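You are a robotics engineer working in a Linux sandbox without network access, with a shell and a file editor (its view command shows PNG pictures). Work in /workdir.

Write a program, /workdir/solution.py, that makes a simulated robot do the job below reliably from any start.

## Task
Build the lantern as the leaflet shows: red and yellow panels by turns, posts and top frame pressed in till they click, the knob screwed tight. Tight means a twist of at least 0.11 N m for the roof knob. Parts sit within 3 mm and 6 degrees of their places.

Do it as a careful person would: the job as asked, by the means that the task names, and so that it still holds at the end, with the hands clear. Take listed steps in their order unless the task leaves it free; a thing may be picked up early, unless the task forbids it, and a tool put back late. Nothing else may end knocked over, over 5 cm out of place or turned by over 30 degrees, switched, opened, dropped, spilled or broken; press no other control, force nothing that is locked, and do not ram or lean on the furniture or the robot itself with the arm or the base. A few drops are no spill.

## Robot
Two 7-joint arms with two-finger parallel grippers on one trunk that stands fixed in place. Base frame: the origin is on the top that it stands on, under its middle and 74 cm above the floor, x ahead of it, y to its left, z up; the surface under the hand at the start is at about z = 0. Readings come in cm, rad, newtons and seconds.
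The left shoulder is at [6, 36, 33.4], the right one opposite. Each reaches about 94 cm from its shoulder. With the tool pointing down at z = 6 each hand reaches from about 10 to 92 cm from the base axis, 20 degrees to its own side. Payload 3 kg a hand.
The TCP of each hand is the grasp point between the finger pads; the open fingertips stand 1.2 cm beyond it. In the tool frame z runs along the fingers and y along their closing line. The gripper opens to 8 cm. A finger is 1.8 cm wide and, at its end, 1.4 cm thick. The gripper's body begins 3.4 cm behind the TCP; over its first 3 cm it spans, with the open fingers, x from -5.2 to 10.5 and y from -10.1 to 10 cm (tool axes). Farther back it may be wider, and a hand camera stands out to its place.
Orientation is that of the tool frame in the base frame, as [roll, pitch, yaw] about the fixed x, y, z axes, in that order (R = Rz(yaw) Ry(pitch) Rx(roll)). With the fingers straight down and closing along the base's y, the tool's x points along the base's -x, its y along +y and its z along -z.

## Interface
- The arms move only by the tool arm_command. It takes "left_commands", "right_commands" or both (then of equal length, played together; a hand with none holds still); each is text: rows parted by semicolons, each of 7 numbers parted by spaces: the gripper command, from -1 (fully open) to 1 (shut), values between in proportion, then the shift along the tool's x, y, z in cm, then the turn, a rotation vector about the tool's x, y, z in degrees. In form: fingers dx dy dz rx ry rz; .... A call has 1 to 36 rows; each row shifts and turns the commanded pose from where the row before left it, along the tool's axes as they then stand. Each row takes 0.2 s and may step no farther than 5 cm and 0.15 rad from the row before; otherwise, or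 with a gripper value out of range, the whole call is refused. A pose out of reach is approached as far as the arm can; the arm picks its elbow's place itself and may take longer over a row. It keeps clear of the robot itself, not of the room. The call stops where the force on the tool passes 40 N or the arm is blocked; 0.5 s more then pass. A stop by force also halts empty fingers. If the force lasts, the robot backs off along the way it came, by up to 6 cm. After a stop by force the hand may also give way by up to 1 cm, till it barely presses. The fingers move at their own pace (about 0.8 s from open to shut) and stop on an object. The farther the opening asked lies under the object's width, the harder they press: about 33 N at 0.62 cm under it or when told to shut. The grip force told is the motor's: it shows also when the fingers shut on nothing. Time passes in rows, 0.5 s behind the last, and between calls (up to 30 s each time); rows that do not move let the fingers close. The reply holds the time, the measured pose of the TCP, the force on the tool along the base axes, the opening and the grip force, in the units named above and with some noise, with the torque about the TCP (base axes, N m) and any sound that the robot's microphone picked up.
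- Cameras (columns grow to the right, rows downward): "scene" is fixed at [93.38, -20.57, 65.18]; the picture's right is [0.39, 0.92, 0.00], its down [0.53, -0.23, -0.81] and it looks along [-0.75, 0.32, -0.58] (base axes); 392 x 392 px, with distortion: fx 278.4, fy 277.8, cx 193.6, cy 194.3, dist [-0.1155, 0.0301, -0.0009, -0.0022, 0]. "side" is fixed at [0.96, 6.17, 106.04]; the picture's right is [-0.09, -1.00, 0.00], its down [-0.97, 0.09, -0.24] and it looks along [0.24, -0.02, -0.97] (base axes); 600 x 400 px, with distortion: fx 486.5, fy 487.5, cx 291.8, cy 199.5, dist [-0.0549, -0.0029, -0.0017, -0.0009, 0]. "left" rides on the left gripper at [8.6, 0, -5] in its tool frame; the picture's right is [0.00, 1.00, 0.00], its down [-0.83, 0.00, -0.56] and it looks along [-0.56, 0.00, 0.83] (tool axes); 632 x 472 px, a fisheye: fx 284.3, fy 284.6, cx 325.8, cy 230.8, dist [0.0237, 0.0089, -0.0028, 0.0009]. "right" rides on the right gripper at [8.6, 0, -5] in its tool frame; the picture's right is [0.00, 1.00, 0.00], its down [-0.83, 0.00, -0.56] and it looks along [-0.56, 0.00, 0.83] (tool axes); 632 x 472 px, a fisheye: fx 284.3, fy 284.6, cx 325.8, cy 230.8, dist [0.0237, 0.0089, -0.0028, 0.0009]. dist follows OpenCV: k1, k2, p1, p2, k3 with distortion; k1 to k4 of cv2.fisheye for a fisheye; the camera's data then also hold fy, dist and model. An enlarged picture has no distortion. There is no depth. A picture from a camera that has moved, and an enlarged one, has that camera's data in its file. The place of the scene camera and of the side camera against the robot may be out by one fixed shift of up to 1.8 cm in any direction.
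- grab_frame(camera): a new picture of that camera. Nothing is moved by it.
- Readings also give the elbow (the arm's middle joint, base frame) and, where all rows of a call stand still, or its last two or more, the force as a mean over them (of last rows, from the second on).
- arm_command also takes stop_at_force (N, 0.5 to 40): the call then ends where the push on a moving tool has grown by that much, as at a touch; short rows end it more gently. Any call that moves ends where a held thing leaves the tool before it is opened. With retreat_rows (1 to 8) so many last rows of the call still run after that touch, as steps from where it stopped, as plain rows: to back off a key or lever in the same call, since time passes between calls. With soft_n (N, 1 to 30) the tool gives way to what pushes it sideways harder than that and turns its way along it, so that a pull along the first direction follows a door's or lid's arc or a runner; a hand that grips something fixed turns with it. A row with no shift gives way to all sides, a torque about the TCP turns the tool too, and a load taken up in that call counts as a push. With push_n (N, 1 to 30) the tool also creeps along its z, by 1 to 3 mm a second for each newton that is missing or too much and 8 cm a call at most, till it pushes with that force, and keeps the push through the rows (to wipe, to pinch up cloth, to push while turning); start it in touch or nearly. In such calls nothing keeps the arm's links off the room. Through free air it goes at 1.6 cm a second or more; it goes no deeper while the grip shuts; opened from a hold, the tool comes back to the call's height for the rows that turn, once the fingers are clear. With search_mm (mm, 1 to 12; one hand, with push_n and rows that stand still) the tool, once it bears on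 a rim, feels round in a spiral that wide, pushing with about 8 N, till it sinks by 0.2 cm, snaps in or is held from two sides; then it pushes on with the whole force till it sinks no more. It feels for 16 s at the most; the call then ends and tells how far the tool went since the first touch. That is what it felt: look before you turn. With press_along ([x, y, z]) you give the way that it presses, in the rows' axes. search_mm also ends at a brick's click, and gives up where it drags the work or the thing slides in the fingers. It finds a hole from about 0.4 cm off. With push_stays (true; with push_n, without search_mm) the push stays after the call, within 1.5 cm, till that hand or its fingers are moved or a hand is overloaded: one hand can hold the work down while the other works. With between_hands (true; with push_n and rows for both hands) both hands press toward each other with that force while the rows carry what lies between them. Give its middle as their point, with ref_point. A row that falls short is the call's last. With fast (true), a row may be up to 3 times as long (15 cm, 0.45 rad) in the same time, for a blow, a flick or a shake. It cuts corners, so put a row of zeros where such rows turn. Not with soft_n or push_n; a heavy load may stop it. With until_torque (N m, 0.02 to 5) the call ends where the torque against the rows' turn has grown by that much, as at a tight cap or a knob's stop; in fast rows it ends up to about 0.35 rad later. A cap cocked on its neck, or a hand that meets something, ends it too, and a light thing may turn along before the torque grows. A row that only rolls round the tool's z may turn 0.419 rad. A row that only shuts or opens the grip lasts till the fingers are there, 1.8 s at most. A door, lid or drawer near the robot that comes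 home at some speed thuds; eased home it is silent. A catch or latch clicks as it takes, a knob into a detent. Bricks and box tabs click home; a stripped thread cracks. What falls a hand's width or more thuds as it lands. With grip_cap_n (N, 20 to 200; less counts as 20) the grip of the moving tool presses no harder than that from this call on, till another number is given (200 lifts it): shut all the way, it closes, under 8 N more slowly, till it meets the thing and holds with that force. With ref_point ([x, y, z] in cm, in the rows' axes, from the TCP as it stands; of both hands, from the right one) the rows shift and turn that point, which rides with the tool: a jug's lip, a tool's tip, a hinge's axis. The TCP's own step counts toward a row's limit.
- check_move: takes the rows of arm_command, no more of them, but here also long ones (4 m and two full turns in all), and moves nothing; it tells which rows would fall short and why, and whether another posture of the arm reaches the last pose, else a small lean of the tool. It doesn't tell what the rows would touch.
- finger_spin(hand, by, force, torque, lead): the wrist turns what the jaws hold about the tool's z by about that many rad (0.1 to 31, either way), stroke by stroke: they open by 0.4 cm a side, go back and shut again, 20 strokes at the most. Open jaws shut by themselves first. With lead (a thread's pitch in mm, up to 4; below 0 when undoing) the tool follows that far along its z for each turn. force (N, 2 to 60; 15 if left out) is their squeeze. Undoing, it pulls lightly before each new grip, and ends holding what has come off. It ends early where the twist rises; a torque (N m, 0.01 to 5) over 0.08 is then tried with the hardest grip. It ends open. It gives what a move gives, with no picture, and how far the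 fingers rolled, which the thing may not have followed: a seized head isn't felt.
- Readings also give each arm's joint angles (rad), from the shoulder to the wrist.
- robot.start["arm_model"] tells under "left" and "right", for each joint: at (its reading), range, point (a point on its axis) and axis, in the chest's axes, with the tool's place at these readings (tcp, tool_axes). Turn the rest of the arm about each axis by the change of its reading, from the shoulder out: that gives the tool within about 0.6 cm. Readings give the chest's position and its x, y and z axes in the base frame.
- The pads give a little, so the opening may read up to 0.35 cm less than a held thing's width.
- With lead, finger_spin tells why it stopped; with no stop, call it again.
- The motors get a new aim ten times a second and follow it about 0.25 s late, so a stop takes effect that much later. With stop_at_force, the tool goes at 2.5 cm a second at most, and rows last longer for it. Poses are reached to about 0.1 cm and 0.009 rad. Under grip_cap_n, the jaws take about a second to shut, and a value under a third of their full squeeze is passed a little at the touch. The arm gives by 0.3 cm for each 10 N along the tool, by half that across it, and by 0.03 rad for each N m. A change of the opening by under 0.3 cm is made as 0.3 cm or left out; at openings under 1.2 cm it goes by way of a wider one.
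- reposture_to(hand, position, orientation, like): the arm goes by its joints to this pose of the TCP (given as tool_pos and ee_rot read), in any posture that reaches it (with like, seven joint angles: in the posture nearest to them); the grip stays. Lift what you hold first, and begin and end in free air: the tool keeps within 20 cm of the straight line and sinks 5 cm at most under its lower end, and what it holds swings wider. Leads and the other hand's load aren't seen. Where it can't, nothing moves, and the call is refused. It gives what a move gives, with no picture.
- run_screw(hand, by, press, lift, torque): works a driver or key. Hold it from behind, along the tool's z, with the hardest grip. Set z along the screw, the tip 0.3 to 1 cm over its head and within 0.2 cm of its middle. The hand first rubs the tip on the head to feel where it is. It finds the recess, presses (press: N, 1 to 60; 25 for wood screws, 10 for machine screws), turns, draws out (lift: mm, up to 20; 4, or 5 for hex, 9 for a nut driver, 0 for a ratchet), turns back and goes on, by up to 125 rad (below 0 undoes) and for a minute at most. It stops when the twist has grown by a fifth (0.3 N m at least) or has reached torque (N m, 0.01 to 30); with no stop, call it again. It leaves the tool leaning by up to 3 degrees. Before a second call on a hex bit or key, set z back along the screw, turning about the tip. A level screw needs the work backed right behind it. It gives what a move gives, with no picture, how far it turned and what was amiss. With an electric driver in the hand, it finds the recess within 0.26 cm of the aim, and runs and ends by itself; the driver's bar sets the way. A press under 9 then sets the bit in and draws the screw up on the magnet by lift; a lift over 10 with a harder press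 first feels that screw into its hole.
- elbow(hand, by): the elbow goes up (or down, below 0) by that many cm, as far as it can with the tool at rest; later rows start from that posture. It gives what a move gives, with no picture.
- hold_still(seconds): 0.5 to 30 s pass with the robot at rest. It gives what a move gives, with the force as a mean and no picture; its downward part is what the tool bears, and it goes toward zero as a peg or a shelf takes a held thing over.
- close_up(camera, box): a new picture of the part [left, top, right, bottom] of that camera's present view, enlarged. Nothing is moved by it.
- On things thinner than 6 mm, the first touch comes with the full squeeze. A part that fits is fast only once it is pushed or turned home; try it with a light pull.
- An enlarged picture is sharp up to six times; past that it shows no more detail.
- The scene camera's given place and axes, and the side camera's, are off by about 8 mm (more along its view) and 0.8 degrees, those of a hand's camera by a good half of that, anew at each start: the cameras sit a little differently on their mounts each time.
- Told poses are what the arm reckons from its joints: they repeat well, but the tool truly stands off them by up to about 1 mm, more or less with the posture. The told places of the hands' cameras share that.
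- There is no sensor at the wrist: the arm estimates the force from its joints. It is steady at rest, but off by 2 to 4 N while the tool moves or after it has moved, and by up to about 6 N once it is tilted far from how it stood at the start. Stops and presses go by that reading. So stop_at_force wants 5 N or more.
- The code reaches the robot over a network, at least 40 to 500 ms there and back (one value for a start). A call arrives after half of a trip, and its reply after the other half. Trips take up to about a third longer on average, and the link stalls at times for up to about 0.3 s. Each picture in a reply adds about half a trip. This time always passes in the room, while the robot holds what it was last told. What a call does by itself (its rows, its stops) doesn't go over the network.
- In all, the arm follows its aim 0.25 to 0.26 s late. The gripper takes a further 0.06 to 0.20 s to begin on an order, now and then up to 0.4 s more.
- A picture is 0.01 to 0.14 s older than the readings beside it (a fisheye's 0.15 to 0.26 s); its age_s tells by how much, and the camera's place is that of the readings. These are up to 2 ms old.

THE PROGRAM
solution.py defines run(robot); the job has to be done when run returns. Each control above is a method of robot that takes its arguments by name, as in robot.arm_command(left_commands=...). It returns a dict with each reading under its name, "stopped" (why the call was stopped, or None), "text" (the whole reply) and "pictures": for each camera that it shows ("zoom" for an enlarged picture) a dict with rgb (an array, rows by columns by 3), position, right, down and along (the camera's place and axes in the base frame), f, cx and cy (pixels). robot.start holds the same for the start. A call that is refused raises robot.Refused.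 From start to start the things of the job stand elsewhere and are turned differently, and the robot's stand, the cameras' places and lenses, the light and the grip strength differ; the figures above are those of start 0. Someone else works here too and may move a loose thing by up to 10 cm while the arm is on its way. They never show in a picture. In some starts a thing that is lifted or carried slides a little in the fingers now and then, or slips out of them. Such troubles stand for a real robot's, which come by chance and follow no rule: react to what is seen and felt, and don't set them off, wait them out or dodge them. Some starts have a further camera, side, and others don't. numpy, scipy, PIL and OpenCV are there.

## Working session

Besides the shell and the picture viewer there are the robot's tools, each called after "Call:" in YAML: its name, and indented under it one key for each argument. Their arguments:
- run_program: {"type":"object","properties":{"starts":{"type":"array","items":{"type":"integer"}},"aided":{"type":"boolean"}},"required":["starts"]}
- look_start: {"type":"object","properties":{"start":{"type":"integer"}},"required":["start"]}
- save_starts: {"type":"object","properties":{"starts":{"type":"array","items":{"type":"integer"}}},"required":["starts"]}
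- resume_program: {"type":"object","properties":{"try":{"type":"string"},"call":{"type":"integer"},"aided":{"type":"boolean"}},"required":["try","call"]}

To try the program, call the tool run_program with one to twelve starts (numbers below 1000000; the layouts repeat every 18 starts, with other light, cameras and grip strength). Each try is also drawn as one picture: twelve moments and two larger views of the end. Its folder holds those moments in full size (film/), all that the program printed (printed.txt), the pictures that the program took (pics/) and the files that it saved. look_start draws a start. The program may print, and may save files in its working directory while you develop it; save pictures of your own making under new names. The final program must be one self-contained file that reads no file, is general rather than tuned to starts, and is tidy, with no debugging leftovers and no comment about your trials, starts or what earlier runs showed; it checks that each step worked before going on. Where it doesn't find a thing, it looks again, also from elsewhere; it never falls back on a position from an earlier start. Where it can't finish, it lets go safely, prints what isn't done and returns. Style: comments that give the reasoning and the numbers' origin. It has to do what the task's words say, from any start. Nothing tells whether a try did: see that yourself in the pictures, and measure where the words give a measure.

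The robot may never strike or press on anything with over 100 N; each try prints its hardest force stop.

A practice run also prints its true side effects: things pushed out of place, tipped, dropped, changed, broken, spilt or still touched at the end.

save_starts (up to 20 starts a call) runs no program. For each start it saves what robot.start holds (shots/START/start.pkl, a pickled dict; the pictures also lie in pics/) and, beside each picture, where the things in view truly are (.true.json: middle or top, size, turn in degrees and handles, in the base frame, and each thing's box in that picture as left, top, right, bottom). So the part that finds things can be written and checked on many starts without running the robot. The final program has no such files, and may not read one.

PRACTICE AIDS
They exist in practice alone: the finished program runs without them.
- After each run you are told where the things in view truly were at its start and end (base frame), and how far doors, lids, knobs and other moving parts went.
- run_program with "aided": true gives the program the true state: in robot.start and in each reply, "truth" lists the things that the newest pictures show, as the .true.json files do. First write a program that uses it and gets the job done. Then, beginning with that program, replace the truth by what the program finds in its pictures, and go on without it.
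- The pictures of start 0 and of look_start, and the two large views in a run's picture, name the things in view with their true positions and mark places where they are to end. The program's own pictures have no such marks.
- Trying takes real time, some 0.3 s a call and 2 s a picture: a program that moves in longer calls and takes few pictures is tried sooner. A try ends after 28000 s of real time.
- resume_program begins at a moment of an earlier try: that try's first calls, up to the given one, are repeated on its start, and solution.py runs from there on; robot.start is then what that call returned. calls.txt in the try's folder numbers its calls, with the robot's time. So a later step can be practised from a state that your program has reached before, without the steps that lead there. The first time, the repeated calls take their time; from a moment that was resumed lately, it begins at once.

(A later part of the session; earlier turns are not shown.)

```bash
cd /workdir; r=$(ls -d runs/* | tail -1); grep -v "settle\|truth" $r/log.txt | cut -c1-200 | sed -n '/gripped/,$p' | head -120
```

```text
  33 gripped knob 2.52 [-0.024 -0.    -0.018]
  39 travel left (27.39 5.57 22.81 t0.2 h-92 y2) [ 0.076 -0.035  0.044  0.002  0.002 -0.002] None via z23
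  42   fit#5 knob framed (27.36 5.55 21.36 T0.2 y46.8) step [-0.01 -0.07 -0.02] [-0.  0.  0.] share 0.58 n29 dbt [0.08 0.02 0.05]
  51 travel right (49.18 -6.95 38.10 t65.0 h-30 y-30) [ 0.046  0.036 -0.026  0.004 -0.003 -0.004] None via z38
  59   fit#6 knob framed (27.37 5.55 21.35 T0.2 y46.8) step [-0.02 -0.07 -0.01] [-0.  0.  0.] share 0.39 n43 dbt [0.06 0.02 0.04]
  60   fit#7 knob framed (27.36 5.56 21.35 T0.2 y46.7) step [-0.02 -0.07 -0.01] [-0.   0.3  0.1] share 0.41 n44 dbt [0.07 0.02 0.05]
  60   fit#8 knob framed (28.23 5.70 20.76 T3.7 y47.3) step [-0.71  0.04 -0.91] [-0.1 -3.6 -0.3] share 0.24 n26 dbt [0.1  0.03 0.07]
  62   fit#9 lantern  (27.49 5.61 0.04 T0.2 y31.7) step [ 0.04 -0.09 -0.01] [0. 0. 0.] share 0.91 n126 dbt [0.04 0.04 0.03]
  62       lean [('blos', 0), ('fish', 0), ('blos', 0), ('fish', 0), ('blos', 0)] [([27.4, 5.7, 1.2], -88.0)]
  63       @ arm_ 1406.8 [27.45, 5.6, 21.03] F [-2.6, 1.2, 1.7] w2.52 P[ 0  0  0  0  ?  0] n6 B[27.4, 5.7] y-88 t0 R[27.5, 5.6, 15.9] K([27.4, 5.5, 21.6], 1)
  65    ! 935 arm_command ['stopped in row 1 (left hand): the force on the tool changed by as much as was asked; the commanded pose now li']
  65       @ arm_ 1408.1 [27.41, 5.54, 20.48] F [-2.3, 1.6, 2.0] w2.52 P[ 0  0  0  0  ?  0] n6 B[27.4, 5.7] y-88 t0 R[27.5, 5.6, 15.9] K([27.4, 5.5, 21.0], 1)
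  65  touch 0.181 [0. 0.] [-0.047 -0.052] [-2.3  1.6  2. ]
  85       @ arm_ 1416.5 [27.68, 5.52, 20.17] F [-2.2, 7.9, 9.2] w2.52 P[ 0  0  0  0  ?  0] n6 B[27.7, 5.6] y-90 t0 R[27.8, 5.4, 16.0] K([27.7, 5.5, 20.7], 0)
  85  stroke 208.205 188.274 0.0 None (27.68 5.52 20.17 t0.4 h104 y159) [-0.04 -0.17  0.02] [-2.2  7.9  9.2] 2.52 [([27.7, 5.6, 1.2], -90.0)]
  89       @ arm_ 1418.5 [27.7, 5.56, 20.14] F [-3.4, -0.1, 0.5] w3.32 P[ 0  0  0  0  ?  0] n6 B[27.7, 5.5] y-90 t0 R[27.8, 5.5, 15.9] K([27.7, 5.5, 20.7], 0)
  91       @ arm_ 1421.2 [27.63, 5.36, 19.83] F [-3.2, 0.7, 0.5] w3.32 P[ 0  0  0  0  ?  0] n5 B[27.7, 5.5] y-90 t0 R[27.8, 5.5, 15.9] K([27.7, 5.5, 20.7], 0)
  92       @ arm_ 1422.4 [27.42, 5.46, 20.4] F [-2.5, 0.2, 1.8] w3.32 P[ 0  0  0  0  ?  0] n6 B[27.7, 5.5] y-90 t0 R[27.8, 5.5, 15.9] K([27.7, 5.5, 20.7], 0)
  93       @ arm_ 1423.6 [27.43, 5.48, 20.45] F [-1.6, 1.0, 0.8] w3.32 P[ 0  0  0  0  ?  0] n6 B[27.7, 5.5] y-90 t0 R[27.8, 5.5, 15.9] K([27.7, 5.5, 20.7], 0)
  93       @ arm_ 1424.7 [27.43, 5.49, 20.45] F [-2.1, 1.0, 2.4] w3.32 P[ 0  0  0  0  ?  0] n6 B[27.7, 5.5] y-90 t0 R[27.8, 5.5, 15.9] K([27.7, 5.5, 20.7], 0)
  94       @ arm_ 1425.9 [27.47, 5.44, 20.35] F [-2.3, 0.7, 1.1] w3.32 P[ 0  0  0  0  ?  0] n6 B[27.7, 5.5] y-90 t0 R[27.8, 5.5, 15.9] K([27.7, 5.5, 20.7], 0)
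  97       @ arm_ 1427.1 [27.46, 5.48, 20.36] F [-3.5, 2.2, 0.8] w2.52 P[ 0  0  0  0  ?  0] n6 B[27.7, 5.5] y-90 t0 R[27.8, 5.5, 15.9] K([27.7, 5.5, 20.7], 0)
  97  regrip (27.46 5.48 20.36 t0.2 h-4 y17) 2.52
 135       @ arm_ 1434.2 [27.76, 5.25, 20.4] F [5.6, -3.6, 9.1] w2.52 P[-1 -5 -1 -2  ? +1] n5 B[27.8, 5.2] y-93 t1 R[27.6, 5.2, 16.1] K([27.5, 5.3, 20.7], 1)
 135  stroke 223.732 201.509 188.274 None (27.76 5.25 20.40 t1.0 h123 y160) [-0.2  -0.05  0.02] [ 5.6 -3.6  9.1] 2.52 [([27.8, 5.2, 1.3], -93.0)]
 142       @ arm_ 1436.8 [27.83, 5.2, 20.41] F [-1.7, 0.9, -0.1] w3.32 P[ 0 -5  0 -3  ? +1] n5 B[27.8, 5.2] y-93 t0 R[27.8, 5.1, 15.9] K([27.8, 5.2, 20.6], 0)
 145       @ arm_ 1439.6 [27.53, 5.51, 19.82] F [-1.7, -0.3, 1.7] w3.32 P[ 0 -5  0 -3  ? +1] n6 B[27.8, 5.2] y-93 t0 R[27.8, 5.1, 15.9] K([27.8, 5.2, 20.6], 0)
 146       @ arm_ 1440.8 [27.41, 5.45, 20.42] F [-1.4, 0.5, 1.6] w3.32 P[ 0 -5  0 -3  ? +1] n6 B[27.8, 5.2] y-93 t0 R[27.8, 5.1, 15.9] K([27.8, 5.2, 20.6], 0)
 148       @ arm_ 1442.0 [27.45, 5.47, 20.35] F [-2.1, 0.9, 1.0] w3.32 P[ 0 -5  0 -4  ? +1] n6 B[27.8, 5.2] y-93 t0 R[27.8, 5.1, 15.9] K([27.8, 5.2, 20.6], 0)
 149       @ arm_ 1443.1 [27.46, 5.46, 20.37] F [-1.7, -0.6, 1.9] w3.32 P[ 0 -5  0 -4  ? +1] n6 B[27.8, 5.2] y-93 t0 R[27.8, 5.2, 15.9] K([27.8, 5.2, 20.6], 0)
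 150       @ arm_ 1444.3 [27.48, 5.36, 20.43] F [-0.6, -3.7, 2.9] w2.46 P[-1 -5  0 -3  ? -2] n6 B[27.7, 5.2] y-93 t1 R[27.7, 5.4, 16.0] K([27.6, 5.4, 20.7], 1)
 150  regrip (27.48 5.36 20.43 t0.1 h-74 y16) 2.46
 164       @ arm_ 1451.4 [27.69, 5.44, 20.35] F [4.5, -3.6, 9.3] w2.48 P[-1 -5  0 -4  ? -2] n6 B[27.7, 5.3] y-93 t1 R[27.6, 5.5, 16.0] K([27.6, 5.5, 20.6], 1)
 164  stroke 223.732 201.91 389.783 None (27.69 5.44 20.35 t0.8 h113 y159) [-0.22 -0.14  0.09] [ 4.5 -3.6  9.3] 2.48 [([27.7, 5.3, 1.3], -93.0)]
 167       @ arm_ 1453.9 [27.76, 5.34, 20.29] F [-2.3, 1.2, 0.3] w3.36 P[ 0 -5  0 -5  ? -2] n5 B[27.7, 5.3] y-93 t0 R[27.7, 5.3, 15.9] K([27.7, 5.3, 20.6], 0)
 169       @ arm_ 1456.7 [27.49, 5.67, 19.89] F [-2.9, 0.9, 0.1] w3.36 P[ 0 -5  0 -5  ? -2] n6 B[27.7, 5.3] y-93 t0 R[27.7, 5.3, 15.9] K([27.7, 5.3, 20.6], 0)
 170       @ arm_ 1457.9 [27.38, 5.49, 20.26] F [-2.2, 0.0, 2.2] w3.36 P[ 0 -5  0 -5  ? -2] n6 B[27.7, 5.3] y-93 t0 R[27.7, 5.3, 15.9] K([27.7, 5.3, 20.6], 0)
 171       @ arm_ 1459.0 [27.48, 5.46, 20.31] F [-1.1, 1.0, 1.4] w3.36 P[ 0 -5  0 -5  ? -2] n6 B[27.7, 5.3] y-93 t0 R[27.7, 5.3, 15.9] K([27.7, 5.3, 20.6], 0)
 173       @ arm_ 1460.2 [27.52, 5.39, 20.35] F [-0.6, -1.2, 1.1] w2.46 P[-1 -5  0 -4  ? -2] n6 B[27.7, 5.3] y-93 t0 R[27.6, 5.4, 16.0] K([27.6, 5.4, 20.6], 0)
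 173  regrip (27.52 5.39 20.35 t0.3 h-2 y16) 2.46
 198       @ arm_ 1467.6 [27.65, 5.37, 20.23] F [4.4, -5.2, 10.1] w2.48 P[ 0 -5  0 -5  ? -2] n5 B[27.6, 5.3] y-93 t0 R[27.6, 5.4, 16.0] K([27.6, 5.4, 20.5], 0)
 198  stroke 224.42 209.015 591.694 None (27.65 5.37 20.23 t1.1 h125 y152) [-0.24  0.18  0.07] [ 4.4 -5.2 10.1] 2.48 [([27.6, 5.3, 1.2], -93.0)]
 202       @ arm_ 1470.1 [27.67, 5.32, 20.2] F [-0.4, 0.4, 0.6] w3.36 P[ 0 -5  0 -5  ? -2] n5 B[27.6, 5.3] y-93 t0 R[27.6, 5.4, 15.9] K([27.6, 5.3, 20.5], 0)
 204       @ arm_ 1473.1 [27.49, 5.65, 19.72] F [-1.4, 0.9, 0.5] w3.36 P[ 0 -5  0 -5  ? -2] n6 B[27.6, 5.3] y-93 t0 R[27.6, 5.4, 15.9] K([27.6, 5.3, 20.5], 0)
 205       @ arm_ 1474.2 [27.44, 5.42, 20.19] F [-1.0, 0.2, 0.0] w3.36 P[ 0 -5  0 -5  ? -2] n6 B[27.6, 5.3] y-93 t0 R[27.6, 5.4, 15.9] K([27.6, 5.3, 20.5], 0)
 206       @ arm_ 1475.4 [27.41, 5.56, 20.21] F [-1.6, 1.0, 1.4] w3.36 P[ 0 -5  0 -5  ? -2] n6 B[27.6, 5.3] y-93 t0 R[27.6, 5.4, 15.9] K([27.6, 5.3, 20.5], 0)
 207       @ arm_ 1476.5 [27.46, 5.39, 20.22] F [-2.2, 0.5, 0.5] w3.36 P[ 0 -5  0 -5  ? -2] n6 B[27.6, 5.3] y-93 t0 R[27.6, 5.4, 15.9] K([27.6, 5.3, 20.5], 0)
 208       @ arm_ 1477.7 [27.49, 5.53, 20.29] F [-2.5, 0.5, 1.7] w3.36 P[ 0 -5  0 -5  ? -2] n6 B[27.6, 5.3] y-93 t0 R[27.6, 5.4, 15.9] K([27.6, 5.3, 20.5], 0)
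 209       @ arm_ 1478.9 [27.48, 5.47, 20.26] F [-2.0, 1.0, 1.2] w3.36 P[ 0 -5  0 -5  ? -2] n6 B[27.6, 5.3] y-93 t0 R[27.6, 5.4, 15.9] K([27.6, 5.3, 20.5], 0)
 211       @ arm_ 1480.2 [27.51, 5.42, 20.26] F [-0.7, -1.6, 1.3] w2.52 P[ 0 -5  0 -5  ? -3] n6 B[27.6, 5.4] y-93 t0 R[27.6, 5.5, 16.0] K([27.6, 5.4, 20.5], 0)
 211  regrip (27.51 5.42 20.26 t0.1 h164 y15) 2.52
 235       @ arm_ 1488.8 [27.61, 5.35, 20.19] F [-0.6, -4.0, 10.3] w2.52 P[ 0 -5  0 -5  ? -3] n5 B[27.6, 5.4] y-93 t0 R[27.5, 5.4, 15.9] K([27.6, 5.4, 20.5], 0)
 235  stroke 224.707 209.874 800.709 None (27.61 5.35 20.19 t0.5 h124 y151) [-0.29  0.18  0.02] [-0.6 -4.  10.3] 2.52 [([27.6, 5.4, 1.2], -93.0)]
 239       @ arm_ 1490.8 [27.61, 5.35, 20.19] F [-0.7, 1.7, 0.5] w3.32 P[ 0 -5  0 -5  ? -3] n5 B[27.6, 5.4] y-93 t0 R[27.5, 5.4, 15.9] K([27.6, 5.4, 20.5], 0)
 241       @ arm_ 1493.8 [27.48, 5.64, 19.64] F [-2.5, 0.0, 0.9] w3.32 P[ 0 -5  0 -5  ? -3] n6 B[27.6, 5.4] y-93 t0 R[27.5, 5.4, 15.9] K([27.6, 5.4, 20.5], 0)
 242       @ arm_ 1495.0 [27.46, 5.44, 20.2] F [-1.4, 2.1, 0.6] w3.32 P[ 0 -5  0 -5  ? -3] n6 B[27.6, 5.4] y-93 t0 R[27.5, 5.4, 15.9] K([27.6, 5.4, 20.5], 0)
 243       @ arm_ 1496.2 [27.44, 5.56, 20.21] F [-0.7, 1.6, 2.6] w3.32 P[ 0 -5  0 -5  ? -3] n6 B[27.6, 5.4] y-93 t0 R[27.5, 5.4, 15.9] K([27.6, 5.4, 20.5], 0)
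 244       @ arm_ 1497.3 [27.47, 5.45, 20.14] F [-1.7, 0.0, 1.3] w3.32 P[ 0 -5  0 -5  ? -3] n6 B[27.6, 5.4] y-93 t0 R[27.5, 5.4, 15.9] K([27.6, 5.4, 20.5], 0)
 245       @ arm_ 1498.5 [27.48, 5.52, 20.17] F [-2.2, 1.0, 1.3] w3.32 P[ 0 -5  0 -5  ? -3] n6 B[27.6, 5.4] y-93 t0 R[27.5, 5.4, 15.9] K([27.6, 5.4, 20.5], 0)
 248       @ arm_ 1499.6 [27.5, 5.45, 20.19] F [-1.4, -0.5, 0.7] w2.48 P[ 0 -5  0 -5  ? -3] n6 B[27.6, 5.4] y-93 t0 R[27.5, 5.5, 16.0] K([27.5, 5.4, 20.5], 0)
 248  regrip (27.50 5.45 20.19 t0.1 h-24 y14) 2.48
 275       @ arm_ 1507.8 [27.56, 5.4, 20.06] F [-3.0, -2.1, 8.7] w2.48 P[ 0 -5  0 -5  ? -4] n6 B[27.5, 5.4] y-93 t0 R[27.5, 5.5, 15.9] K([27.5, 5.4, 20.4], 0)
 275  stroke 224.592 209.76 1010.583 None (27.56 5.40 20.06 t0.4 h115 y150) [-0.21 -0.22 -0.02] [-3.  -2.1  8.7] 2.48 [([27.5, 5.4, 1.2], -93.0)]
 278       @ arm_ 1509.5 [27.55, 5.4, 20.05] F [-3.3, 0.7, 0.3] w3.36 P[ 0 -5  0 -5  ? -4] n6 B[27.5, 5.4] y-93 t0 R[27.5, 5.5, 15.9] K([27.5, 5.4, 20.4], 0)
 279       @ arm_ 1512.4 [27.43, 5.67, 19.64] F [-3.0, 1.3, 0.2] w3.36 P[ 0 -5  0 -5  ? -4] n6 B[27.5, 5.4] y-93 t0 R[27.5, 5.5, 15.9] K([27.5, 5.4, 20.4], 0)
 280       @ arm_ 1513.8 [27.45, 5.42, 20.11] F [-0.4, 1.8, 0.9] w3.36 P[ 0 -5  0 -5  ? -4] n6 B[27.5, 5.4] y-93 t0 R[27.5, 5.5, 15.9] K([27.5, 5.4, 20.4], 0)
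 281       @ arm_ 1515.0 [27.42, 5.51, 20.17] F [-1.2, 0.1, 2.2] w3.36 P[ 0 -5  0 -5  ? -4] n6 B[27.5, 5.4] y-93 t0 R[27.5, 5.5, 15.9] K([27.5, 5.4, 20.4], 0)
 282       @ arm_ 1516.2 [27.42, 5.43, 20.19] F [-0.7, -1.7, 2.3] w2.52 P[ 0 -5  0 -5  ? -4] n6 B[27.5, 5.4] y-93 t0 R[27.5, 5.5, 16.0] K([27.5, 5.4, 20.4], 0)
 282  regrip (27.42 5.43 20.19 t0.1 h155 y13) 2.52
 308       @ arm_ 1523.7 [27.57, 5.39, 20.08] F [-3.3, 2.0, 10.8] w2.52 P[ 0 -5  0 -5  ? -5] n6 B[27.5, 5.4] y-93 t0 R[27.5, 5.5, 15.9] K([27.5, 5.4, 20.3], 0)
 308  stroke 224.134 210.218 1220.343 None (27.57 5.39 20.08 t0.1 h-19 y149) [-0.42 -0.09 -0.01] [-3.3  2.  10.8] 2.52 [([27.5, 5.4, 1.2], -93.0)]
 311       @ arm_ 1525.3 [27.57, 5.39, 20.07] F [-2.9, 1.8, 1.2] w3.32 P[ 0 -5  0 -5  ? -5] n6 B[27.5, 5.4] y-93 t0 R[27.5, 5.5, 15.9] K([27.5, 5.4, 20.3], 0)
 312       @ arm_ 1528.3 [27.58, 5.49, 19.63] F [-2.0, 0.0, 1.1] w3.32 P[ 0 -5  0 -5  ? -5] n6 B[27.5, 5.4] y-93 t0 R[27.5, 5.5, 15.9] K([27.5, 5.4, 20.3], 0)
 313       @ arm_ 1529.4 [27.51, 5.48, 20.07] F [-2.5, 1.2, 1.6] w3.32 P[ 0 -5  0 -5  ? -5] n6 B[27.5, 5.4] y-93 t0 R[27.5, 5.5, 15.9] K([27.5, 5.4, 20.3], 0)
 313       @ arm_ 1530.6 [27.39, 5.47, 20.1] F [-1.4, 1.9, 0.9] w3.32 P[ 0 -5  0 -5  ? -5] n6 B[27.5, 5.4] y-93 t0 R[27.5, 5.5, 15.9] K([27.5, 5.4, 20.3], 0)
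 314       @ arm_ 1531.7 [27.49, 5.44, 20.05] F [-2.1, 2.0, 1.5] w3.32 P[ 0 -5  0 -5  ? -5] n6 B[27.5, 5.4] y-93 t0 R[27.5, 5.5, 15.9] K([27.5, 5.4, 20.3], 0)
 316       @ arm_ 1533.2 [27.47, 5.42, 20.03] F [-1.3, 0.2, 1.4] w2.48 P[ 0 -5  0 -5  ? -5] n6 B[27.5, 5.4] y-93 t0 R[27.5, 5.5, 15.9] K([27.5, 5.4, 20.3], 0)
 316  regrip (27.47 5.42 20.03 t0.2 h3 y14) 2.48
 342       @ arm_ 1540.5 [27.52, 5.42, 19.91] F [-1.2, -3.8, 7.5] w2.48 P[ 0 -5  0 -5  ? -5] n6 B[27.5, 5.4] y-93 t0 R[27.5, 5.5, 15.9] K([27.5, 5.4, 20.3], 0)
 342  stroke 224.936 210.104 1430.561 None (27.52 5.42 19.91 t0.3 h132 y150) [-0.56 -0.06 -0.11] [-1.2 -3.8  7.5] 2.48 [([27.5, 5.4, 1.2], -93.0)]
 347       @ arm_ 1543.1 [27.52, 5.42, 19.91] F [-1.9, 1.0, -0.8] w3.36 P[ 0 -5  0 -5  ? -5] n6 B[27.5, 5.4] y-93 t0 R[27.5, 5.5, 15.9] K([27.5, 5.4, 20.3], 0)
 348       @ arm_ 1546.0 [27.51, 5.67, 19.5] F [-1.0, 0.3, 1.7] w3.36 P[ 0 -5  0 -5  ? -5] n6 B[27.5, 5.4] y-93 t0 R[27.5, 5.5, 15.9] K([27.5, 5.4, 20.3], 0)
 349       @ arm_ 1547.2 [27.46, 5.41, 20.01] F [-1.5, 0.2, 1.5] w3.36 P[ 0 -5  0 -5  ? -5] n6 B[27.5, 5.4] y-93 t0 R[27.5, 5.5, 15.9] K([27.5, 5.4, 20.3], 0)
 349       @ arm_ 1548.4 [27.44, 5.49, 20.03] F [-3.0, 1.5, -0.3] w3.36 P[ 0 -5  0 -5  ? -5] n6 B[27.5, 5.4] y-93 t0 R[27.5, 5.5, 15.9] K([27.5, 5.4, 20.3], 0)
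 351       @ arm_ 1549.8 [27.45, 5.46, 20.03] F [-2.3, -0.6, -0.6] w2.52 P[ 0 -5  0 -5  ? -5] n6 B[27.5, 5.4] y-93 t0 R[27.5, 5.5, 15.9] K([27.5, 5.4, 20.3], 0)
 351  regrip (27.45 5.46 20.03 t0.1 h155 y14) 2.52
 368       @ arm_ 1558.8 [27.54, 5.45, 19.96] F [0.3, 1.9, 10.2] w2.52 P[ 0 -5  0 -5  ? -5] n6 B[27.5, 5.4] y-93 t0 R[27.5, 5.5, 15.9] K([27.5, 5.4, 20.2], 0)
 368  stroke 224.821 209.932 1640.665 None (27.54 5.45 19.96 t0.1 h-171 y150) [-0.46 -0.11 -0.09] [ 0.3  1.9 10.2] 2.52 [([27.5, 5.4, 1.2], -93.0)]
 370       @ arm_ 1560.8 [27.55, 5.45, 19.96] F [-1.1, 2.0, 0.6] w3.32 P[ 0 -5  0 -5  ? -5] n6 B[27.5, 5.4] y-93 t0 R[27.5, 5.5, 15.9] K([27.5, 5.4, 20.2], 0)
 372       @ arm_ 1563.8 [27.45, 5.54, 19.59] F [-2.8, 0.9, 0.6] w3.32 P[ 0 -5  0 -5  ? -5] n6 B[27.5, 5.4] y-93 t0 R[27.5, 5.5, 15.9] K([27.5, 5.4, 20.2], 0)
 372       @ arm_ 1565.0 [27.42, 5.44, 19.92] F [-1.8, 0.3, 1.4] w3.32 P[ 0 -5  0 -5  ? -5] n6 B[27.5, 5.4] y-93 t0 R[27.5, 5.5, 15.9] K([27.5, 5.4, 20.2], 0)
 373       @ arm_ 1566.1 [27.43, 5.54, 19.96] F [-1.8, -0.4, 1.8] w3.32 P[ 0 -5  0 -5  ? -5] n6 B[27.5, 5.4] y-93 t0 R[27.5, 5.5, 15.9] K([27.5, 5.4, 20.2], 0)
 373       @ arm_ 1567.3 [27.44, 5.4, 19.93] F [-1.7, 1.8, 0.5] w3.32 P[ 0 -5  0 -5  ? -5] n6 B[27.5, 5.4] y-93 t0 R[27.5, 5.5, 15.9] K([27.5, 5.4, 20.2], 0)
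 374       @ arm_ 1568.5 [27.51, 5.49, 19.92] F [-1.5, 0.9, 3.1] w3.32 P[ 0 -5  0 -5  ? -5] n6 B[27.5, 5.4] y-93 t0 R[27.5, 5.5, 15.9] K([27.5, 5.4, 20.2], 0)
 375       @ arm_ 1570.0 [27.51, 5.46, 19.89] F [-0.9, -0.3, 2.0] w2.48 P[ 0 -5  0 -5  ? -5] n6 B[27.5, 5.4] y-93 t0 R[27.5, 5.5, 15.9] K([27.5, 5.4, 20.2], 0)
 375  regrip (27.51 5.46 19.89 t0.2 h74 y13) 2.48
 398       @ arm_ 1581.6 [27.44, 5.45, 19.79] F [0.5, 1.9, 7.7] w2.48 P[ 0 -5  0 -5  ? -5] n6 B[27.5, 5.4] y-93 t0 R[27.5, 5.5, 15.9] K([27.5, 5.4, 20.1], 0)
 398  stroke 223.79 202.77 1850.596 None (27.44 5.45 19.79 t0.4 h-142 y156) [-0.36  0.03 -0.03] [0.5 1.9 7.7] 2.48 [([27.5, 5.4, 1.2], -93.0)]
 402       @ arm_ 1583.7 [27.44, 5.45, 19.79] F [-2.7, 0.7, 1.0] w3.38 P[ 0 -5  0 -5  ? -5] n6 B[27.5, 5.4] y-93 t0 R[27.5, 5.5, 15.9] K([27.5, 5.4, 20.1], 0)
 404       @ arm_ 1586.5 [27.34, 5.55, 19.47] F [-1.2, 0.8, 0.0] w3.38 P[ 0 -5  0 -5  ? -5] n6 B[27.5, 5.4] y-93 t0 R[27.5, 5.5, 15.9] K([27.5, 5.4, 20.1], 0)
 405       @ arm_ 1587.7 [27.46, 5.42, 19.85] F [-1.7, 0.9, 1.9] w3.38 P[ 0 -5  0 -5  ? -5] n6 B[27.5, 5.4] y-93 t0 R[27.5, 5.5, 15.9] K([27.5, 5.4, 20.1], 0)
 406       @ arm_ 1588.9 [27.47, 5.52, 19.92] F [-2.3, 1.1, 1.6] w3.38 P[ 0 -5  0 -5  ? -5] n6 B[27.5, 5.4] y-93 t0 R[27.5, 5.5, 15.9] K([27.5, 5.4, 20.1], 0)
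 408       @ arm_ 1590.3 [27.48, 5.46, 19.93] F [-0.9, -1.0, 1.8] w2.48 P[ 0 -5  0 -5  ? -5] n6 B[27.5, 5.4] y-93 t0 R[27.5, 5.5, 15.9] K([27.5, 5.4, 20.1], 0)
 408  regrip (27.48 5.46 19.93 t0.3 h-4 y13) 2.48
 415    ! 1007 arm_command ['stopped in row 7 (left hand): the torque grew by the amount asked; the commanded pose is now the measured one']
 415       @ arm_ 1592.8 [27.48, 5.45, 19.88] F [-2.6, 1.1, 2.2] w2.46 P[ 0 -5  0 -5  ? -5] n6 B[27.5, 5.4] y-93 t0 R[27.5, 5.5, 15.9] K([27.5, 5.4, 20.1], 0)
 415  stroke 224.42 30.309 2053.366 stopped in row 7 ( (27.48 5.45 19.88 t0.1 h-110 y-20) [-0.14 -0.05 -0.21] [-2.6  1.1  2.2] 2.46 [([27.5, 5.4, 1.2], -93.0)]
 417       @ arm_ 1594.0 [27.48, 5.45, 19.88] F [-1.9, -0.1, 1.2] w3.36 P[ 0 -5  0 -5  ? -5] n6 B[27.5, 5.4] y-93 t0 R[27.5, 5.5, 15.9] K([27.5, 5.4, 20.1], 0)
 418       @ arm_ 1595.1 [27.48, 5.46, 19.94] F [-1.7, 0.7, 1.4] w3.36 P[ 0 -5  0 -5  ? -5] n6 B[27.5, 5.4] y-93 t0 R[27.5, 5.5, 15.9] K([27.5, 5.4, 20.1], 0)
 418       @ arm_ 1596.3 [27.5, 5.51, 19.81] F [-2.3, 0.4, 2.4] w3.36 P[ 0 -5  0 -5  ? -5] n6 B[27.5, 5.4] y-93 t0 R[27.5, 5.5, 15.9] K([27.5, 5.4, 20.1], 0)
 419       @ arm_ 1597.5 [27.41, 5.41, 19.85] F [-1.9, 1.9, 1.0] w3.36 P[ 0 -5  0 -5  ? -5] n6 B[27.5, 5.4] y-93 t0 R[27.5, 5.5, 15.9] K([27.5, 5.4, 20.1], 0)
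 420       @ arm_ 1598.7 [27.48, 5.46, 19.93] F [-1.2, 0.3, 1.1] w3.36 P[ 0 -5  0 -5  ? -5] n6 B[27.5, 5.4] y-93 t0 R[27.5, 5.5, 15.9] K([27.5, 5.4, 20.1], 0)
 421       @ arm_ 1600.1 [27.47, 5.46, 19.89] F [-1.4, -0.5, 0.9] w2.52 P[ 0 -5  0 -5  ? -5] n6 B[27.5, 5.4] y-93 t0 R[27.5, 5.5, 15.9] K([27.5, 5.4, 20.1], 0)
 421  regrip (27.47 5.46 19.89 t0.3 h162 y24) 2.52
 424    ! 1014 arm_command ['stopped in row 4 (left hand): the torque grew by the amount asked; the commanded pose is now the measured one']
 424       @ arm_ 1602.1 [27.53, 5.48, 19.79] F [-2.1, -0.4, 2.9] w2.48 P[ 0 -5  0 -5  ? -5] n6 B[27.5, 5.5] y-93 t0 R[27.4, 5.5, 15.9] K([27.5, 5.5, 20.1], 0)
 424  stroke 234.905 15.699 2083.676 stopped in row 4 ( (27.53 5.48 19.79 t0.2 h-165 y7) [-0.05 -0.08 -0.1 ] [-2.1 -0.4  2.9] 2.48 [([27.5, 5.5, 1.2], -93.0)]
 425       @ arm_ 1603.3 [27.53, 5.48, 19.79] F [-1.8, 0.0, 2.0] w3.36 P[ 0 -5  0 -5  ? -5] n6 B[27.5, 5.5] y-93 t0 R[27.4, 5.5, 15.9] K([27.5, 5.5, 20.1], 0)
 426       @ arm_ 1604.2 [27.53, 5.47, 19.78] F [-2.5, 1.3, -0.4] w3.36 P[ 0 -5  0 -5  ? -5] n6 B[27.5, 5.5] y-93 t0 R[27.4, 5.5, 15.9] K([27.5, 5.5, 20.1], 0)
 426       @ arm_ 1605.5 [27.43, 5.5, 19.83] F [-1.4, 1.0, 2.3] w3.36 P[ 0 -5  0 -5  ? -5] n6 B[27.5, 5.5] y-93 t0 R[27.4, 5.5, 15.9] K([27.5, 5.5, 20.1], 0)
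```

```bash
cd /workdir; wc -l src/*; cat dev/bench.txt; cat src/5_arm.py
```

```text
    37 src/0_dev.txt
   121 src/1_geometry.py
   257 src/2_vision.py
   303 src/3_kinds.py
   322 src/4_finding.py
   287 src/5_arm.py
   533 src/6_planner.py
   674 src/7_job.py
  2534 total

_call = Link.call
_LAST = {}
def _state(reply):
    t = reply.get("truth") or []
    for o in t:
        if "base" in o["name"]: _LAST["base"] = o
        if o["name"] == "lantern roof": _LAST["roof"] = o
        if "knob" in o["name"]: _LAST["knob"] = o
    if "base" not in _LAST: return ""
    c = np.array(_LAST["base"]["centre"][:2])
    for o in t:
        if "panel" in o["name"]:
            d = np.array(o["centre"][:2]) - c
            _LAST[int(round((heading(np.r_[d, 0]) - _LAST["base"]["yaw"] - 30) / 60)) % 6] = "%+d" % (o["tilt"] * (1 if length(d) > 5.2 else -1)) if o["tilt"] else " 0"
    seen = {o["name"] for o in t}
    return "P[%s] n%d B%s y%d t%d R%s K%s" % (" ".join(_LAST.get(k, " ?") for k in range(6)), sum("panel" in o["name"] for o in t), _LAST["base"]["centre"][:2], _LAST["base"]["yaw"], _LAST["base"]["tilt"],
        _LAST["roof"]["centre"] if "lantern roof" in seen else "-", (_LAST["knob"]["centre"], _LAST["knob"]["tilt"]) if "roof knob" in seen else "-")
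def _logged(self, control, **arguments):
    reply = _call(self, control, **arguments)
    if control not in ("check_move", "grab_frame", "close_up") and _LAST.get("on"):
        h = _LAST["on"]
        note("      @", control[:4], "%.1f" % reply["clock"], reply[h + "_tool_pos"], "F", reply[h + "_contact_force"], "w%.2f" % reply[h + "_gripper_width"], _state(reply))
    return reply
Link.call = _logged
_lower = Builder.lower
def _lowering(self, thing, offsets):
    _LAST["on"] = self.held.arm.name
    return _lower(self, thing, offsets)
Builder.lower = _lowering
def run(robot):
    b = _restore(robot)
    for s in b.table.stands[POST]: pass
    b.table.racks = balls(np.vstack([*apply(np.array(b.table.stands[POST]), UP[None]), *apply(np.array(b.table.stands[RED]), SLOT.spheres[:, :3])]), 0.7)
    try: b.install(KNOB, dict(STEPS)[KNOB])
    except Unfinished as r: print("Stopped", r)
    print(_state(robot.grab_frame(camera="scene")))

# ------------------------------------------------------------------------------------------------
# The hand's shape, and the arms
# ------------------------------------------------------------------------------------------------

OPEN = 8.0
SHOULDER_HEIGHT = 33.4
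# The robot's fixed parts: the two arm pedestals with their shoulders, and the mast with its foot
# and bracket.
PEDESTALS = np.vstack([balls(lattice([6], [-36, 36], np.arange(3, 36, 4)), 8.0), balls(lattice([1], [-36, 36], [3, 8]), 8.0),
                       balls(lattice([6], [-36, 36], [SHOULDER_HEIGHT - 2]), 12.1)])
MAST = np.vstack([balls(lattice([0], [0], [2, 3]), 5.6), balls(lattice([0], [0], [7]), 3.5),
                  balls(lattice(np.arange(-9, 3, 1.5), [-1.5, 1.5], [10]), 2.0),
                  balls(np.linspace([-2.4, 0, 12], [-9.3, 1.3, 60], 25), 3.0)])


def downward(yaw, pitch=0.0):
    """Fingers down and camera toward -x, then pitched so that the camera rises, then yawed."""
    return turn("z", yaw) @ turn("y", 180 + pitch)


def hand_boxes(width):
    """The hand as boxes in the tool frame: rows of middle and half size."""
    inner = width / 2
    spans = [(-1.7, 1.7, -10.2, 10.2, -5.0, -3.4), (-2.3, 2.3, -10.2, 10.2, -10.3, -5.0),      # palm
             (-5.2, -2.3, -1.7, 1.7, -8.5, -4.5), (2.3, 7.5, -1.5, 1.5, -10.3, -6.5),          # bracket
             (7.5, 11.0, -1.5, 1.5, -8.5, -4.4), (-4.4, 4.4, -4.4, 4.4, -18.0, -10.3)]         # camera, flange
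    for near, far, low, high in ((0.0, 1.4, -0.9, 1.2), (0.1, 2.0, -2.0, -0.9), (0.3, 2.6, -3.4, -2.0)):
        spans += [(-0.9, 0.9, inner + near, inner + far, low, high),
                  (-0.9, 0.9, -inner - far, -inner - near, low, high)]
    spans = np.array(spans, np.float32)
    return (spans[:, ::2] + spans[:, 1::2]) / 2, (spans[:, 1::2] - spans[:, ::2]) / 2


def finger_spheres(width):
    return np.array([[x, side * (width / 2 + out), z, 0.7] for side in (-1, 1) for x in (-0.35, 0.35)
                     for out, z in ((0.7, 0.6), (0.7, -0.3), (1.2, -1.2), (1.7, -2.1), (1.9, -3.0))])


def hand_gaps(tools, width, spheres):
    """For each tool pose the least distance from the hand to the spheres; at most 10."""
    gaps = np.full(len(tools), 10.0)
    for k in range(0, len(tools), 50):
        batch = tools[k:k + 50]
        near = spheres[(length(spheres[:, None, :3] - batch[:, :3, 3]).min(1) < 22 + spheres[:, 3])]
        if len(near):
            local = apply(inverse(batch), near[:, :3]).astype(np.float32)
            for middle, half in zip(*hand_boxes(width)):
                outside = np.maximum(np.abs(local - middle) - half, 0)
                gaps[k:k + 50] = np.minimum(gaps[k:k + 50], (np.sqrt(np.einsum("ijk,ijk->ij", outside, outside))
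                                                             - near[:, 3]).min(1))
    return gaps


def pedestal_room(tools):
    """How much nearer to its pedestals the robot would let the hand come. check_move shows that it
    keeps the palm 14.5 cm from their axes, and the camera 12.7 cm."""
    points = apply(tools, np.array([[0, -6, -5.1], [0, 0, -5.1], [0, 6, -5.1], [8.6, 0, -7.1]]))
    distances = np.hypot(points[..., 0] - 6, np.abs(points[..., 1]) - 36)
    return (np.where(points[..., 2] < 50, distances, 30) - [14.5, 14.5, 14.5, 12.7]).min(1)


def lowest(tools, width):
    """The height of the hand's lowest point."""
    middles, halves = hand_boxes(width)
    return (apply(tools, middles)[..., 2] - np.abs(tools[:, 2, :3]) @ halves.T).min(1)


def sphere_gap(these, those):
    if not len(these) or not len(those):
        return np.inf
    return (cdist(these[:, :3], those[:, :3]) - these[:, 3:] - those[:, 3]).min()


def raised(pose, height):
    return shift(0, 0, height) @ pose


def backed(tool, distance):
    """The tool pose drawn back, halfway between straight up and along its fingers."""
    return shift(*distance * unit(UP - tool[:3, 2])) @ tool


def rows_through(poses, fingers):
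    """The command rows that lead through the poses."""
    steps = [step_between(np.eye(4), inverse(a) @ b) for a, b in zip(poses, poses[1:])]
    return [" ".join(f"{v:.4f}" for v in (fingers, *step[:3], *np.degrees(step[3:]))) for step in steps]


class Link:
    """The line to the robot. It keeps the newest readings and counts the clicks heard."""

    def __init__(self, robot):
        self.robot, self.readings, self.clicks = robot, dict(robot.start), 0

    def call(self, control, **arguments):
        reply = getattr(self.robot, control)(**arguments)
        self.readings.update(reply)
        self.count = getattr(self, "count", 0) + 1  #DEV
        if control != "check_move" and (reply["stopped"] or "heard" in reply["text"] or "reach" in reply["text"]): note("   !", self.count, control, [r[:110] for r in reply["text"].splitlines() if r.startswith(("stopped", "heard")) or "reach" in r])  #DEV
        self.clicks += any(row.startswith("heard") and ("snap" in row or "click" in row)
                           for row in reply["text"].splitlines())
        return reply


class Arm:
    # Ranges (rad) of the joints that limit this job: shoulder lift, elbow, wrist pitch and roll.
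    LIFT, ELBOW, PITCH, ROLL = 1.728, (0.105, 3.037), (-0.576, 3.124), (-3.648, 2.077)

    def __init__(self, link, name):
        self.link, self.name = link, name
        self.side = 1 if name == "left" else -1
        self.shoulder = np.array([6.0, 36.0 * self.side, SHOULDER_HEIGHT])
        self.fingers = -1.0
        self.way_back = []      # the poses by which it came into a tight place, last first
        self.mount, self.table = np.zeros(6), None
        self.lens = View(link.robot.start["pictures"][name], self.mount)
        self.camera = inverse(self.pose) @ self.lens.told

    def reading(self, name):
        return np.array(self.link.readings[f"{self.name}_{name}"], float)

    @property
    def pose(self):
        pose = shift(*self.reading("tool_pos"))
        pose[:3, :3] = Rotation.from_euler("xyz", self.reading("ee_rot")).as_matrix()
        return pose

    @property
    def width(self):
        return float(self.reading("gripper_width"))

    @property
    def shut(self):
        return self.fingers == 1

    # ---- kinematics; the link lengths are those of robot.start["arm_model"]

    @property
    def spheres(self):
        """The arm as it stands, from the shoulder to the palm."""
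        flange = self.pose @ shift(0, 0, -20.7)
        wrist = flange @ turn("z", self.side * np.degrees(self.reading("joint angles")[6])) @ shift(8.8)
        bones = [self.shoulder, self.reading("elbow"), wrist[:3, 3], flange[:3, 3], apply(self.pose, -12 * UP[None])[0]]
        palm = apply(self.pose, np.vstack([lattice([0], [-8, -4, 0, 4, 8], [-6.5]), [[9, 0, -6.5], [0, 0, -2]]]))
        return np.vstack([balls(np.linspace(a, b, 6), 6.0) for a, b in zip(bones, bones[1:])] + [balls(palm, 3.0)])

    def postures(self, tools):
        """The easiest posture for each tool pose: its strain (infinite if there is none), the
        wrist's roll, and points along the wrist and forearm. With the roll given, the other joints
        follow in closed form, so all rolls are tried."""
        rolls = np.linspace(*self.ROLL, 67)[1:-1]
        wrists = tools[:, None] @ np.array([shift(0, 0, -20.7) @ turn("z", self.side * np.degrees(roll)) @ shift(8.8)
                                            for roll in rolls])
        axes, centres = wrists[..., :3, :3], wrists[..., :3, 3]
        x, y, z = np.einsum("nkij,nki->jnk", axes, self.shoulder - centres)
        upper, fore = np.hypot(8.25, 31.6), np.hypot(8.25, 38.4)
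        with np.errstate(invalid="ignore"):
            elbow = (np.arctan(8.25 / 31.6) + np.arctan(8.25 / 38.4)
                     + np.arccos((x * x + y * y + z * z - upper ** 2 - fore ** 2) / (2 * upper * fore)))
            out = 8.25 * (1 - np.cos(elbow)) + 31.6 * np.sin(elbow)
            back = -8.25 * np.sin(elbow) - 31.6 * np.cos(elbow) - 38.4
            twist = -np.arcsin(y / out)
        pitch = (np.arctan2(out * np.cos(twist), back) - np.arctan2(x, z) + 1.5) % (2 * np.pi) - 1.5
        across = 8.25 * np.cos(twist)
        local = np.stack([across * np.cos(pitch) + 38.4 * np.sin(pitch), -8.25 * np.sin(twist),
                          across * np.sin(pitch) - 38.4 * np.cos(pitch)], -1)
        elbows = centres + np.einsum("nkij,nkj->nki", axes, local)
        rise = (elbows[..., 2] - SHOULDER_HEIGHT) / upper
        spare = np.minimum.reduce([self.ELBOW[1] - elbow, elbow - 0.6, pitch - self.PITCH[0], self.PITCH[1] - pitch,
                                   np.broadcast_to(np.minimum(rolls - self.ROLL[0], self.ROLL[1] - rolls), x.shape),
                                   rise + 0.1])
        strain = 3 * np.clip(1 - spare / 0.4, 0, 1) ** 2 + 0.4 * twist ** 2 + 0.6 * (1 - rise)
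        strain = np.where(spare > 0, strain, np.inf)
        best = np.arange(len(tools)), np.argmin(strain, 1)
        wrist, flange = centres[best], apply(tools, -20.7 * UP[None])[:, 0]
        links = [flange, (flange + wrist) / 2] + [wrist + part * (elbows[best] - wrist) for part in (0, 0.15, 0.3, 0.5)]
        return strain[best], rolls[best[1]], np.nan_to_num(np.stack(links, 1))

    def attitude(self, pose, roll):
        """The pose as position, lean and yaw. The yaw counts on past a half turn as the wrist's roll
        does, so that going straight between two attitudes never crosses the roll's end stop."""
        axis = np.cross(-UP, pose[:3, 2])
        lean = unit(axis) * np.radians(angle_between(-UP, pose[:3, 2]))
        yaw = heading(Rotation.from_rotvec(-lean).apply(-pose[:3, 0]))
        expected = heading(pose[:3, 3] - self.shoulder) + self.side * np.degrees(roll)
        return np.r_[pose[:3, 3], lean, expected + wrapped(yaw - expected)]

    def swing(self, start, goal, roll=None):
        """Poses from start to goal, turning the way round that the wrist allows."""
        rolls = self.postures(np.array([start, goal]))[1]
        first, last = self.attitude(start, rolls[0] if roll is None else roll), self.attitude(goal, rolls[1])
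        steps = 1 + int(max(abs(last[6] - first[6]) / 40, np.degrees(length(last[3:6] - first[3:6])) / 25))
        return [nudged(downward(key[6]), key[:6]) for key in np.linspace(first, last, steps + 1)[1:]]

    # ---- moving

    def reaches(self, path):
        """Asks the robot, whose own reckoning of its joints and its body has the last word."""
        try:
            rows = ";".join(rows_through([self.pose, *path], self.fingers))
            return "fall short" not in self.link.call("check_move", **{f"{self.name}_commands": rows})["text"]
        except self.link.robot.Refused:
            return False

    def follow(self, path, **options):
        """Goes through the poses; returns why it ended early, or None. The rows start from the
        measured pose, so each move also takes out the error that the one before left."""
        rows = rows_through(subdivided([self.pose, *path], 4.5, 7.5), self.fingers)
        for k in range(0, len(rows), 36):
            reply = self.link.call("arm_command", **{f"{self.name}_commands": ";".join(rows[k:k + 36])}, **options)
            if reply["stopped"] or "out of reach" in reply["text"]:
                return reply["stopped"] or "out of reach"
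        return None

    def roll_room(self):
        """How far the wrist can still roll clockwise, in degrees, keeping 40 from its end stop."""
        roll = self.reading("joint angles")[6]
        return np.degrees(roll - self.ROLL[0] if self.side > 0 else self.ROLL[1] - roll) - 40

    def roll(self, degrees):
        """A pure roll may take rows three times as long as other turns."""
        count = 1 + int(abs(degrees) / 22)
        rows = [f"{self.fingers:.4f} 0 0 0 0 0 {degrees / count:.4f}"] * count
        self.link.call("arm_command", **{f"{self.name}_commands": ";".join(rows)})

    def is_at(self, pose):
        error = step_between(self.pose, pose)
        return length(error[:3]) < 1.5 and length(error[3:]) < 0.1

    def settle(self, pose, within=0.035):
        """Joint friction leaves a move up to 0.1 cm aside. That repeats when the hand comes down
        the same way again, so it can be taken out, and stays out as the hand goes on down."""
        for _ in range(4):
            error = step_between(self.pose, pose)
            note("    settle", error)  #DEV
            if length(error[:2]) < within and length(error[3:]) < 0.006:
                break
            self.follow([raised(pose, 1.0), pose])

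    @property
    def twisted(self):
        """Passing near its own shoulder, the arm swings its elbow out sideways and leaves it there."""
        return abs(self.reading("joint angles")[2]) > 0.6

    def reposture(self, pose):
        """Goes to the pose by the joints, ending with the elbow up. The hand has to be high in free air."""
        facing = -self.side * np.radians(heading(pose[:3, 3] - self.shoulder))
        like = [facing, 0.0, 0.0, 2.3, 0.0, 1.0, self.postures(pose[None])[1][0]]
        try:
            self.link.call("reposture_to", hand=self.name, position=[float(v) for v in pose[:3, 3]],
                           orientation=[float(v) for v in Rotation.from_matrix(pose[:3, :3]).as_euler("xyz")],
                           like=[float(v) for v in like])
        except self.link.robot.Refused as refusal:
            print(f"The {self.name} arm keeps its posture: {refusal}")

    def rest(self):
        """A picture is up to 0.26 s older than its readings, so the arm must have come to rest."""
        self.link.call("hold_still", seconds=0.5)

    def set_width(self, width):
        self.fingers = 1 - width / 4
        self.follow([self.pose])

    # ---- looking

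    def picture(self, reply, name, blockers):
        view = View(reply["pictures"][name], self.mount)
        self.link.pictures = getattr(self.link, "pictures", 0) + 1; view.number, view.truth, view.tool = self.link.pictures, reply.get("truth"), self.pose  #DEV
        view.blockers = np.vstack([moved_balls(self.pose, finger_spheres(self.width)), blockers])
        view.palm = (self.pose @ turn("y", -68))[:3, 0]     # it begins 70 degrees from the fingers' direction
        return view

    def glance(self, blockers=NO_BALLS):
        return self.picture(self.link.call("grab_frame", camera=self.name), self.name, blockers)

    def zoom(self, points, blockers=NO_BALLS):
        """An enlarged picture that holds the points. It shows at most 50 px to the cm, as the
        models are true only to about 0.03 cm, and at most the sixfold size (a box of 105 px)."""
        local = apply(inverse(self.pose @ self.camera @ nudged(np.eye(4), self.mount)), points)
        pixels, size = self.lens.pixels(local), np.array(self.lens.rgb.shape[1::-1])
        low, high = np.clip(pixels.min(0), 0, size), np.clip(pixels.max(0), 0, size)
        finest = size[0] / 2 * self.lens.picture["f"] / length(local.mean(0)) / 50
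        half = np.clip(max((high - low).max() / 2 + 15, finest), 53, 190)
        middle = np.clip((low + high) / 2, half, size - half)
        box = [int(v) for v in (*(middle - half), *(middle + half))]
        return self.picture(self.link.call("close_up", camera=self.name, box=box), "zoom", blockers)
```

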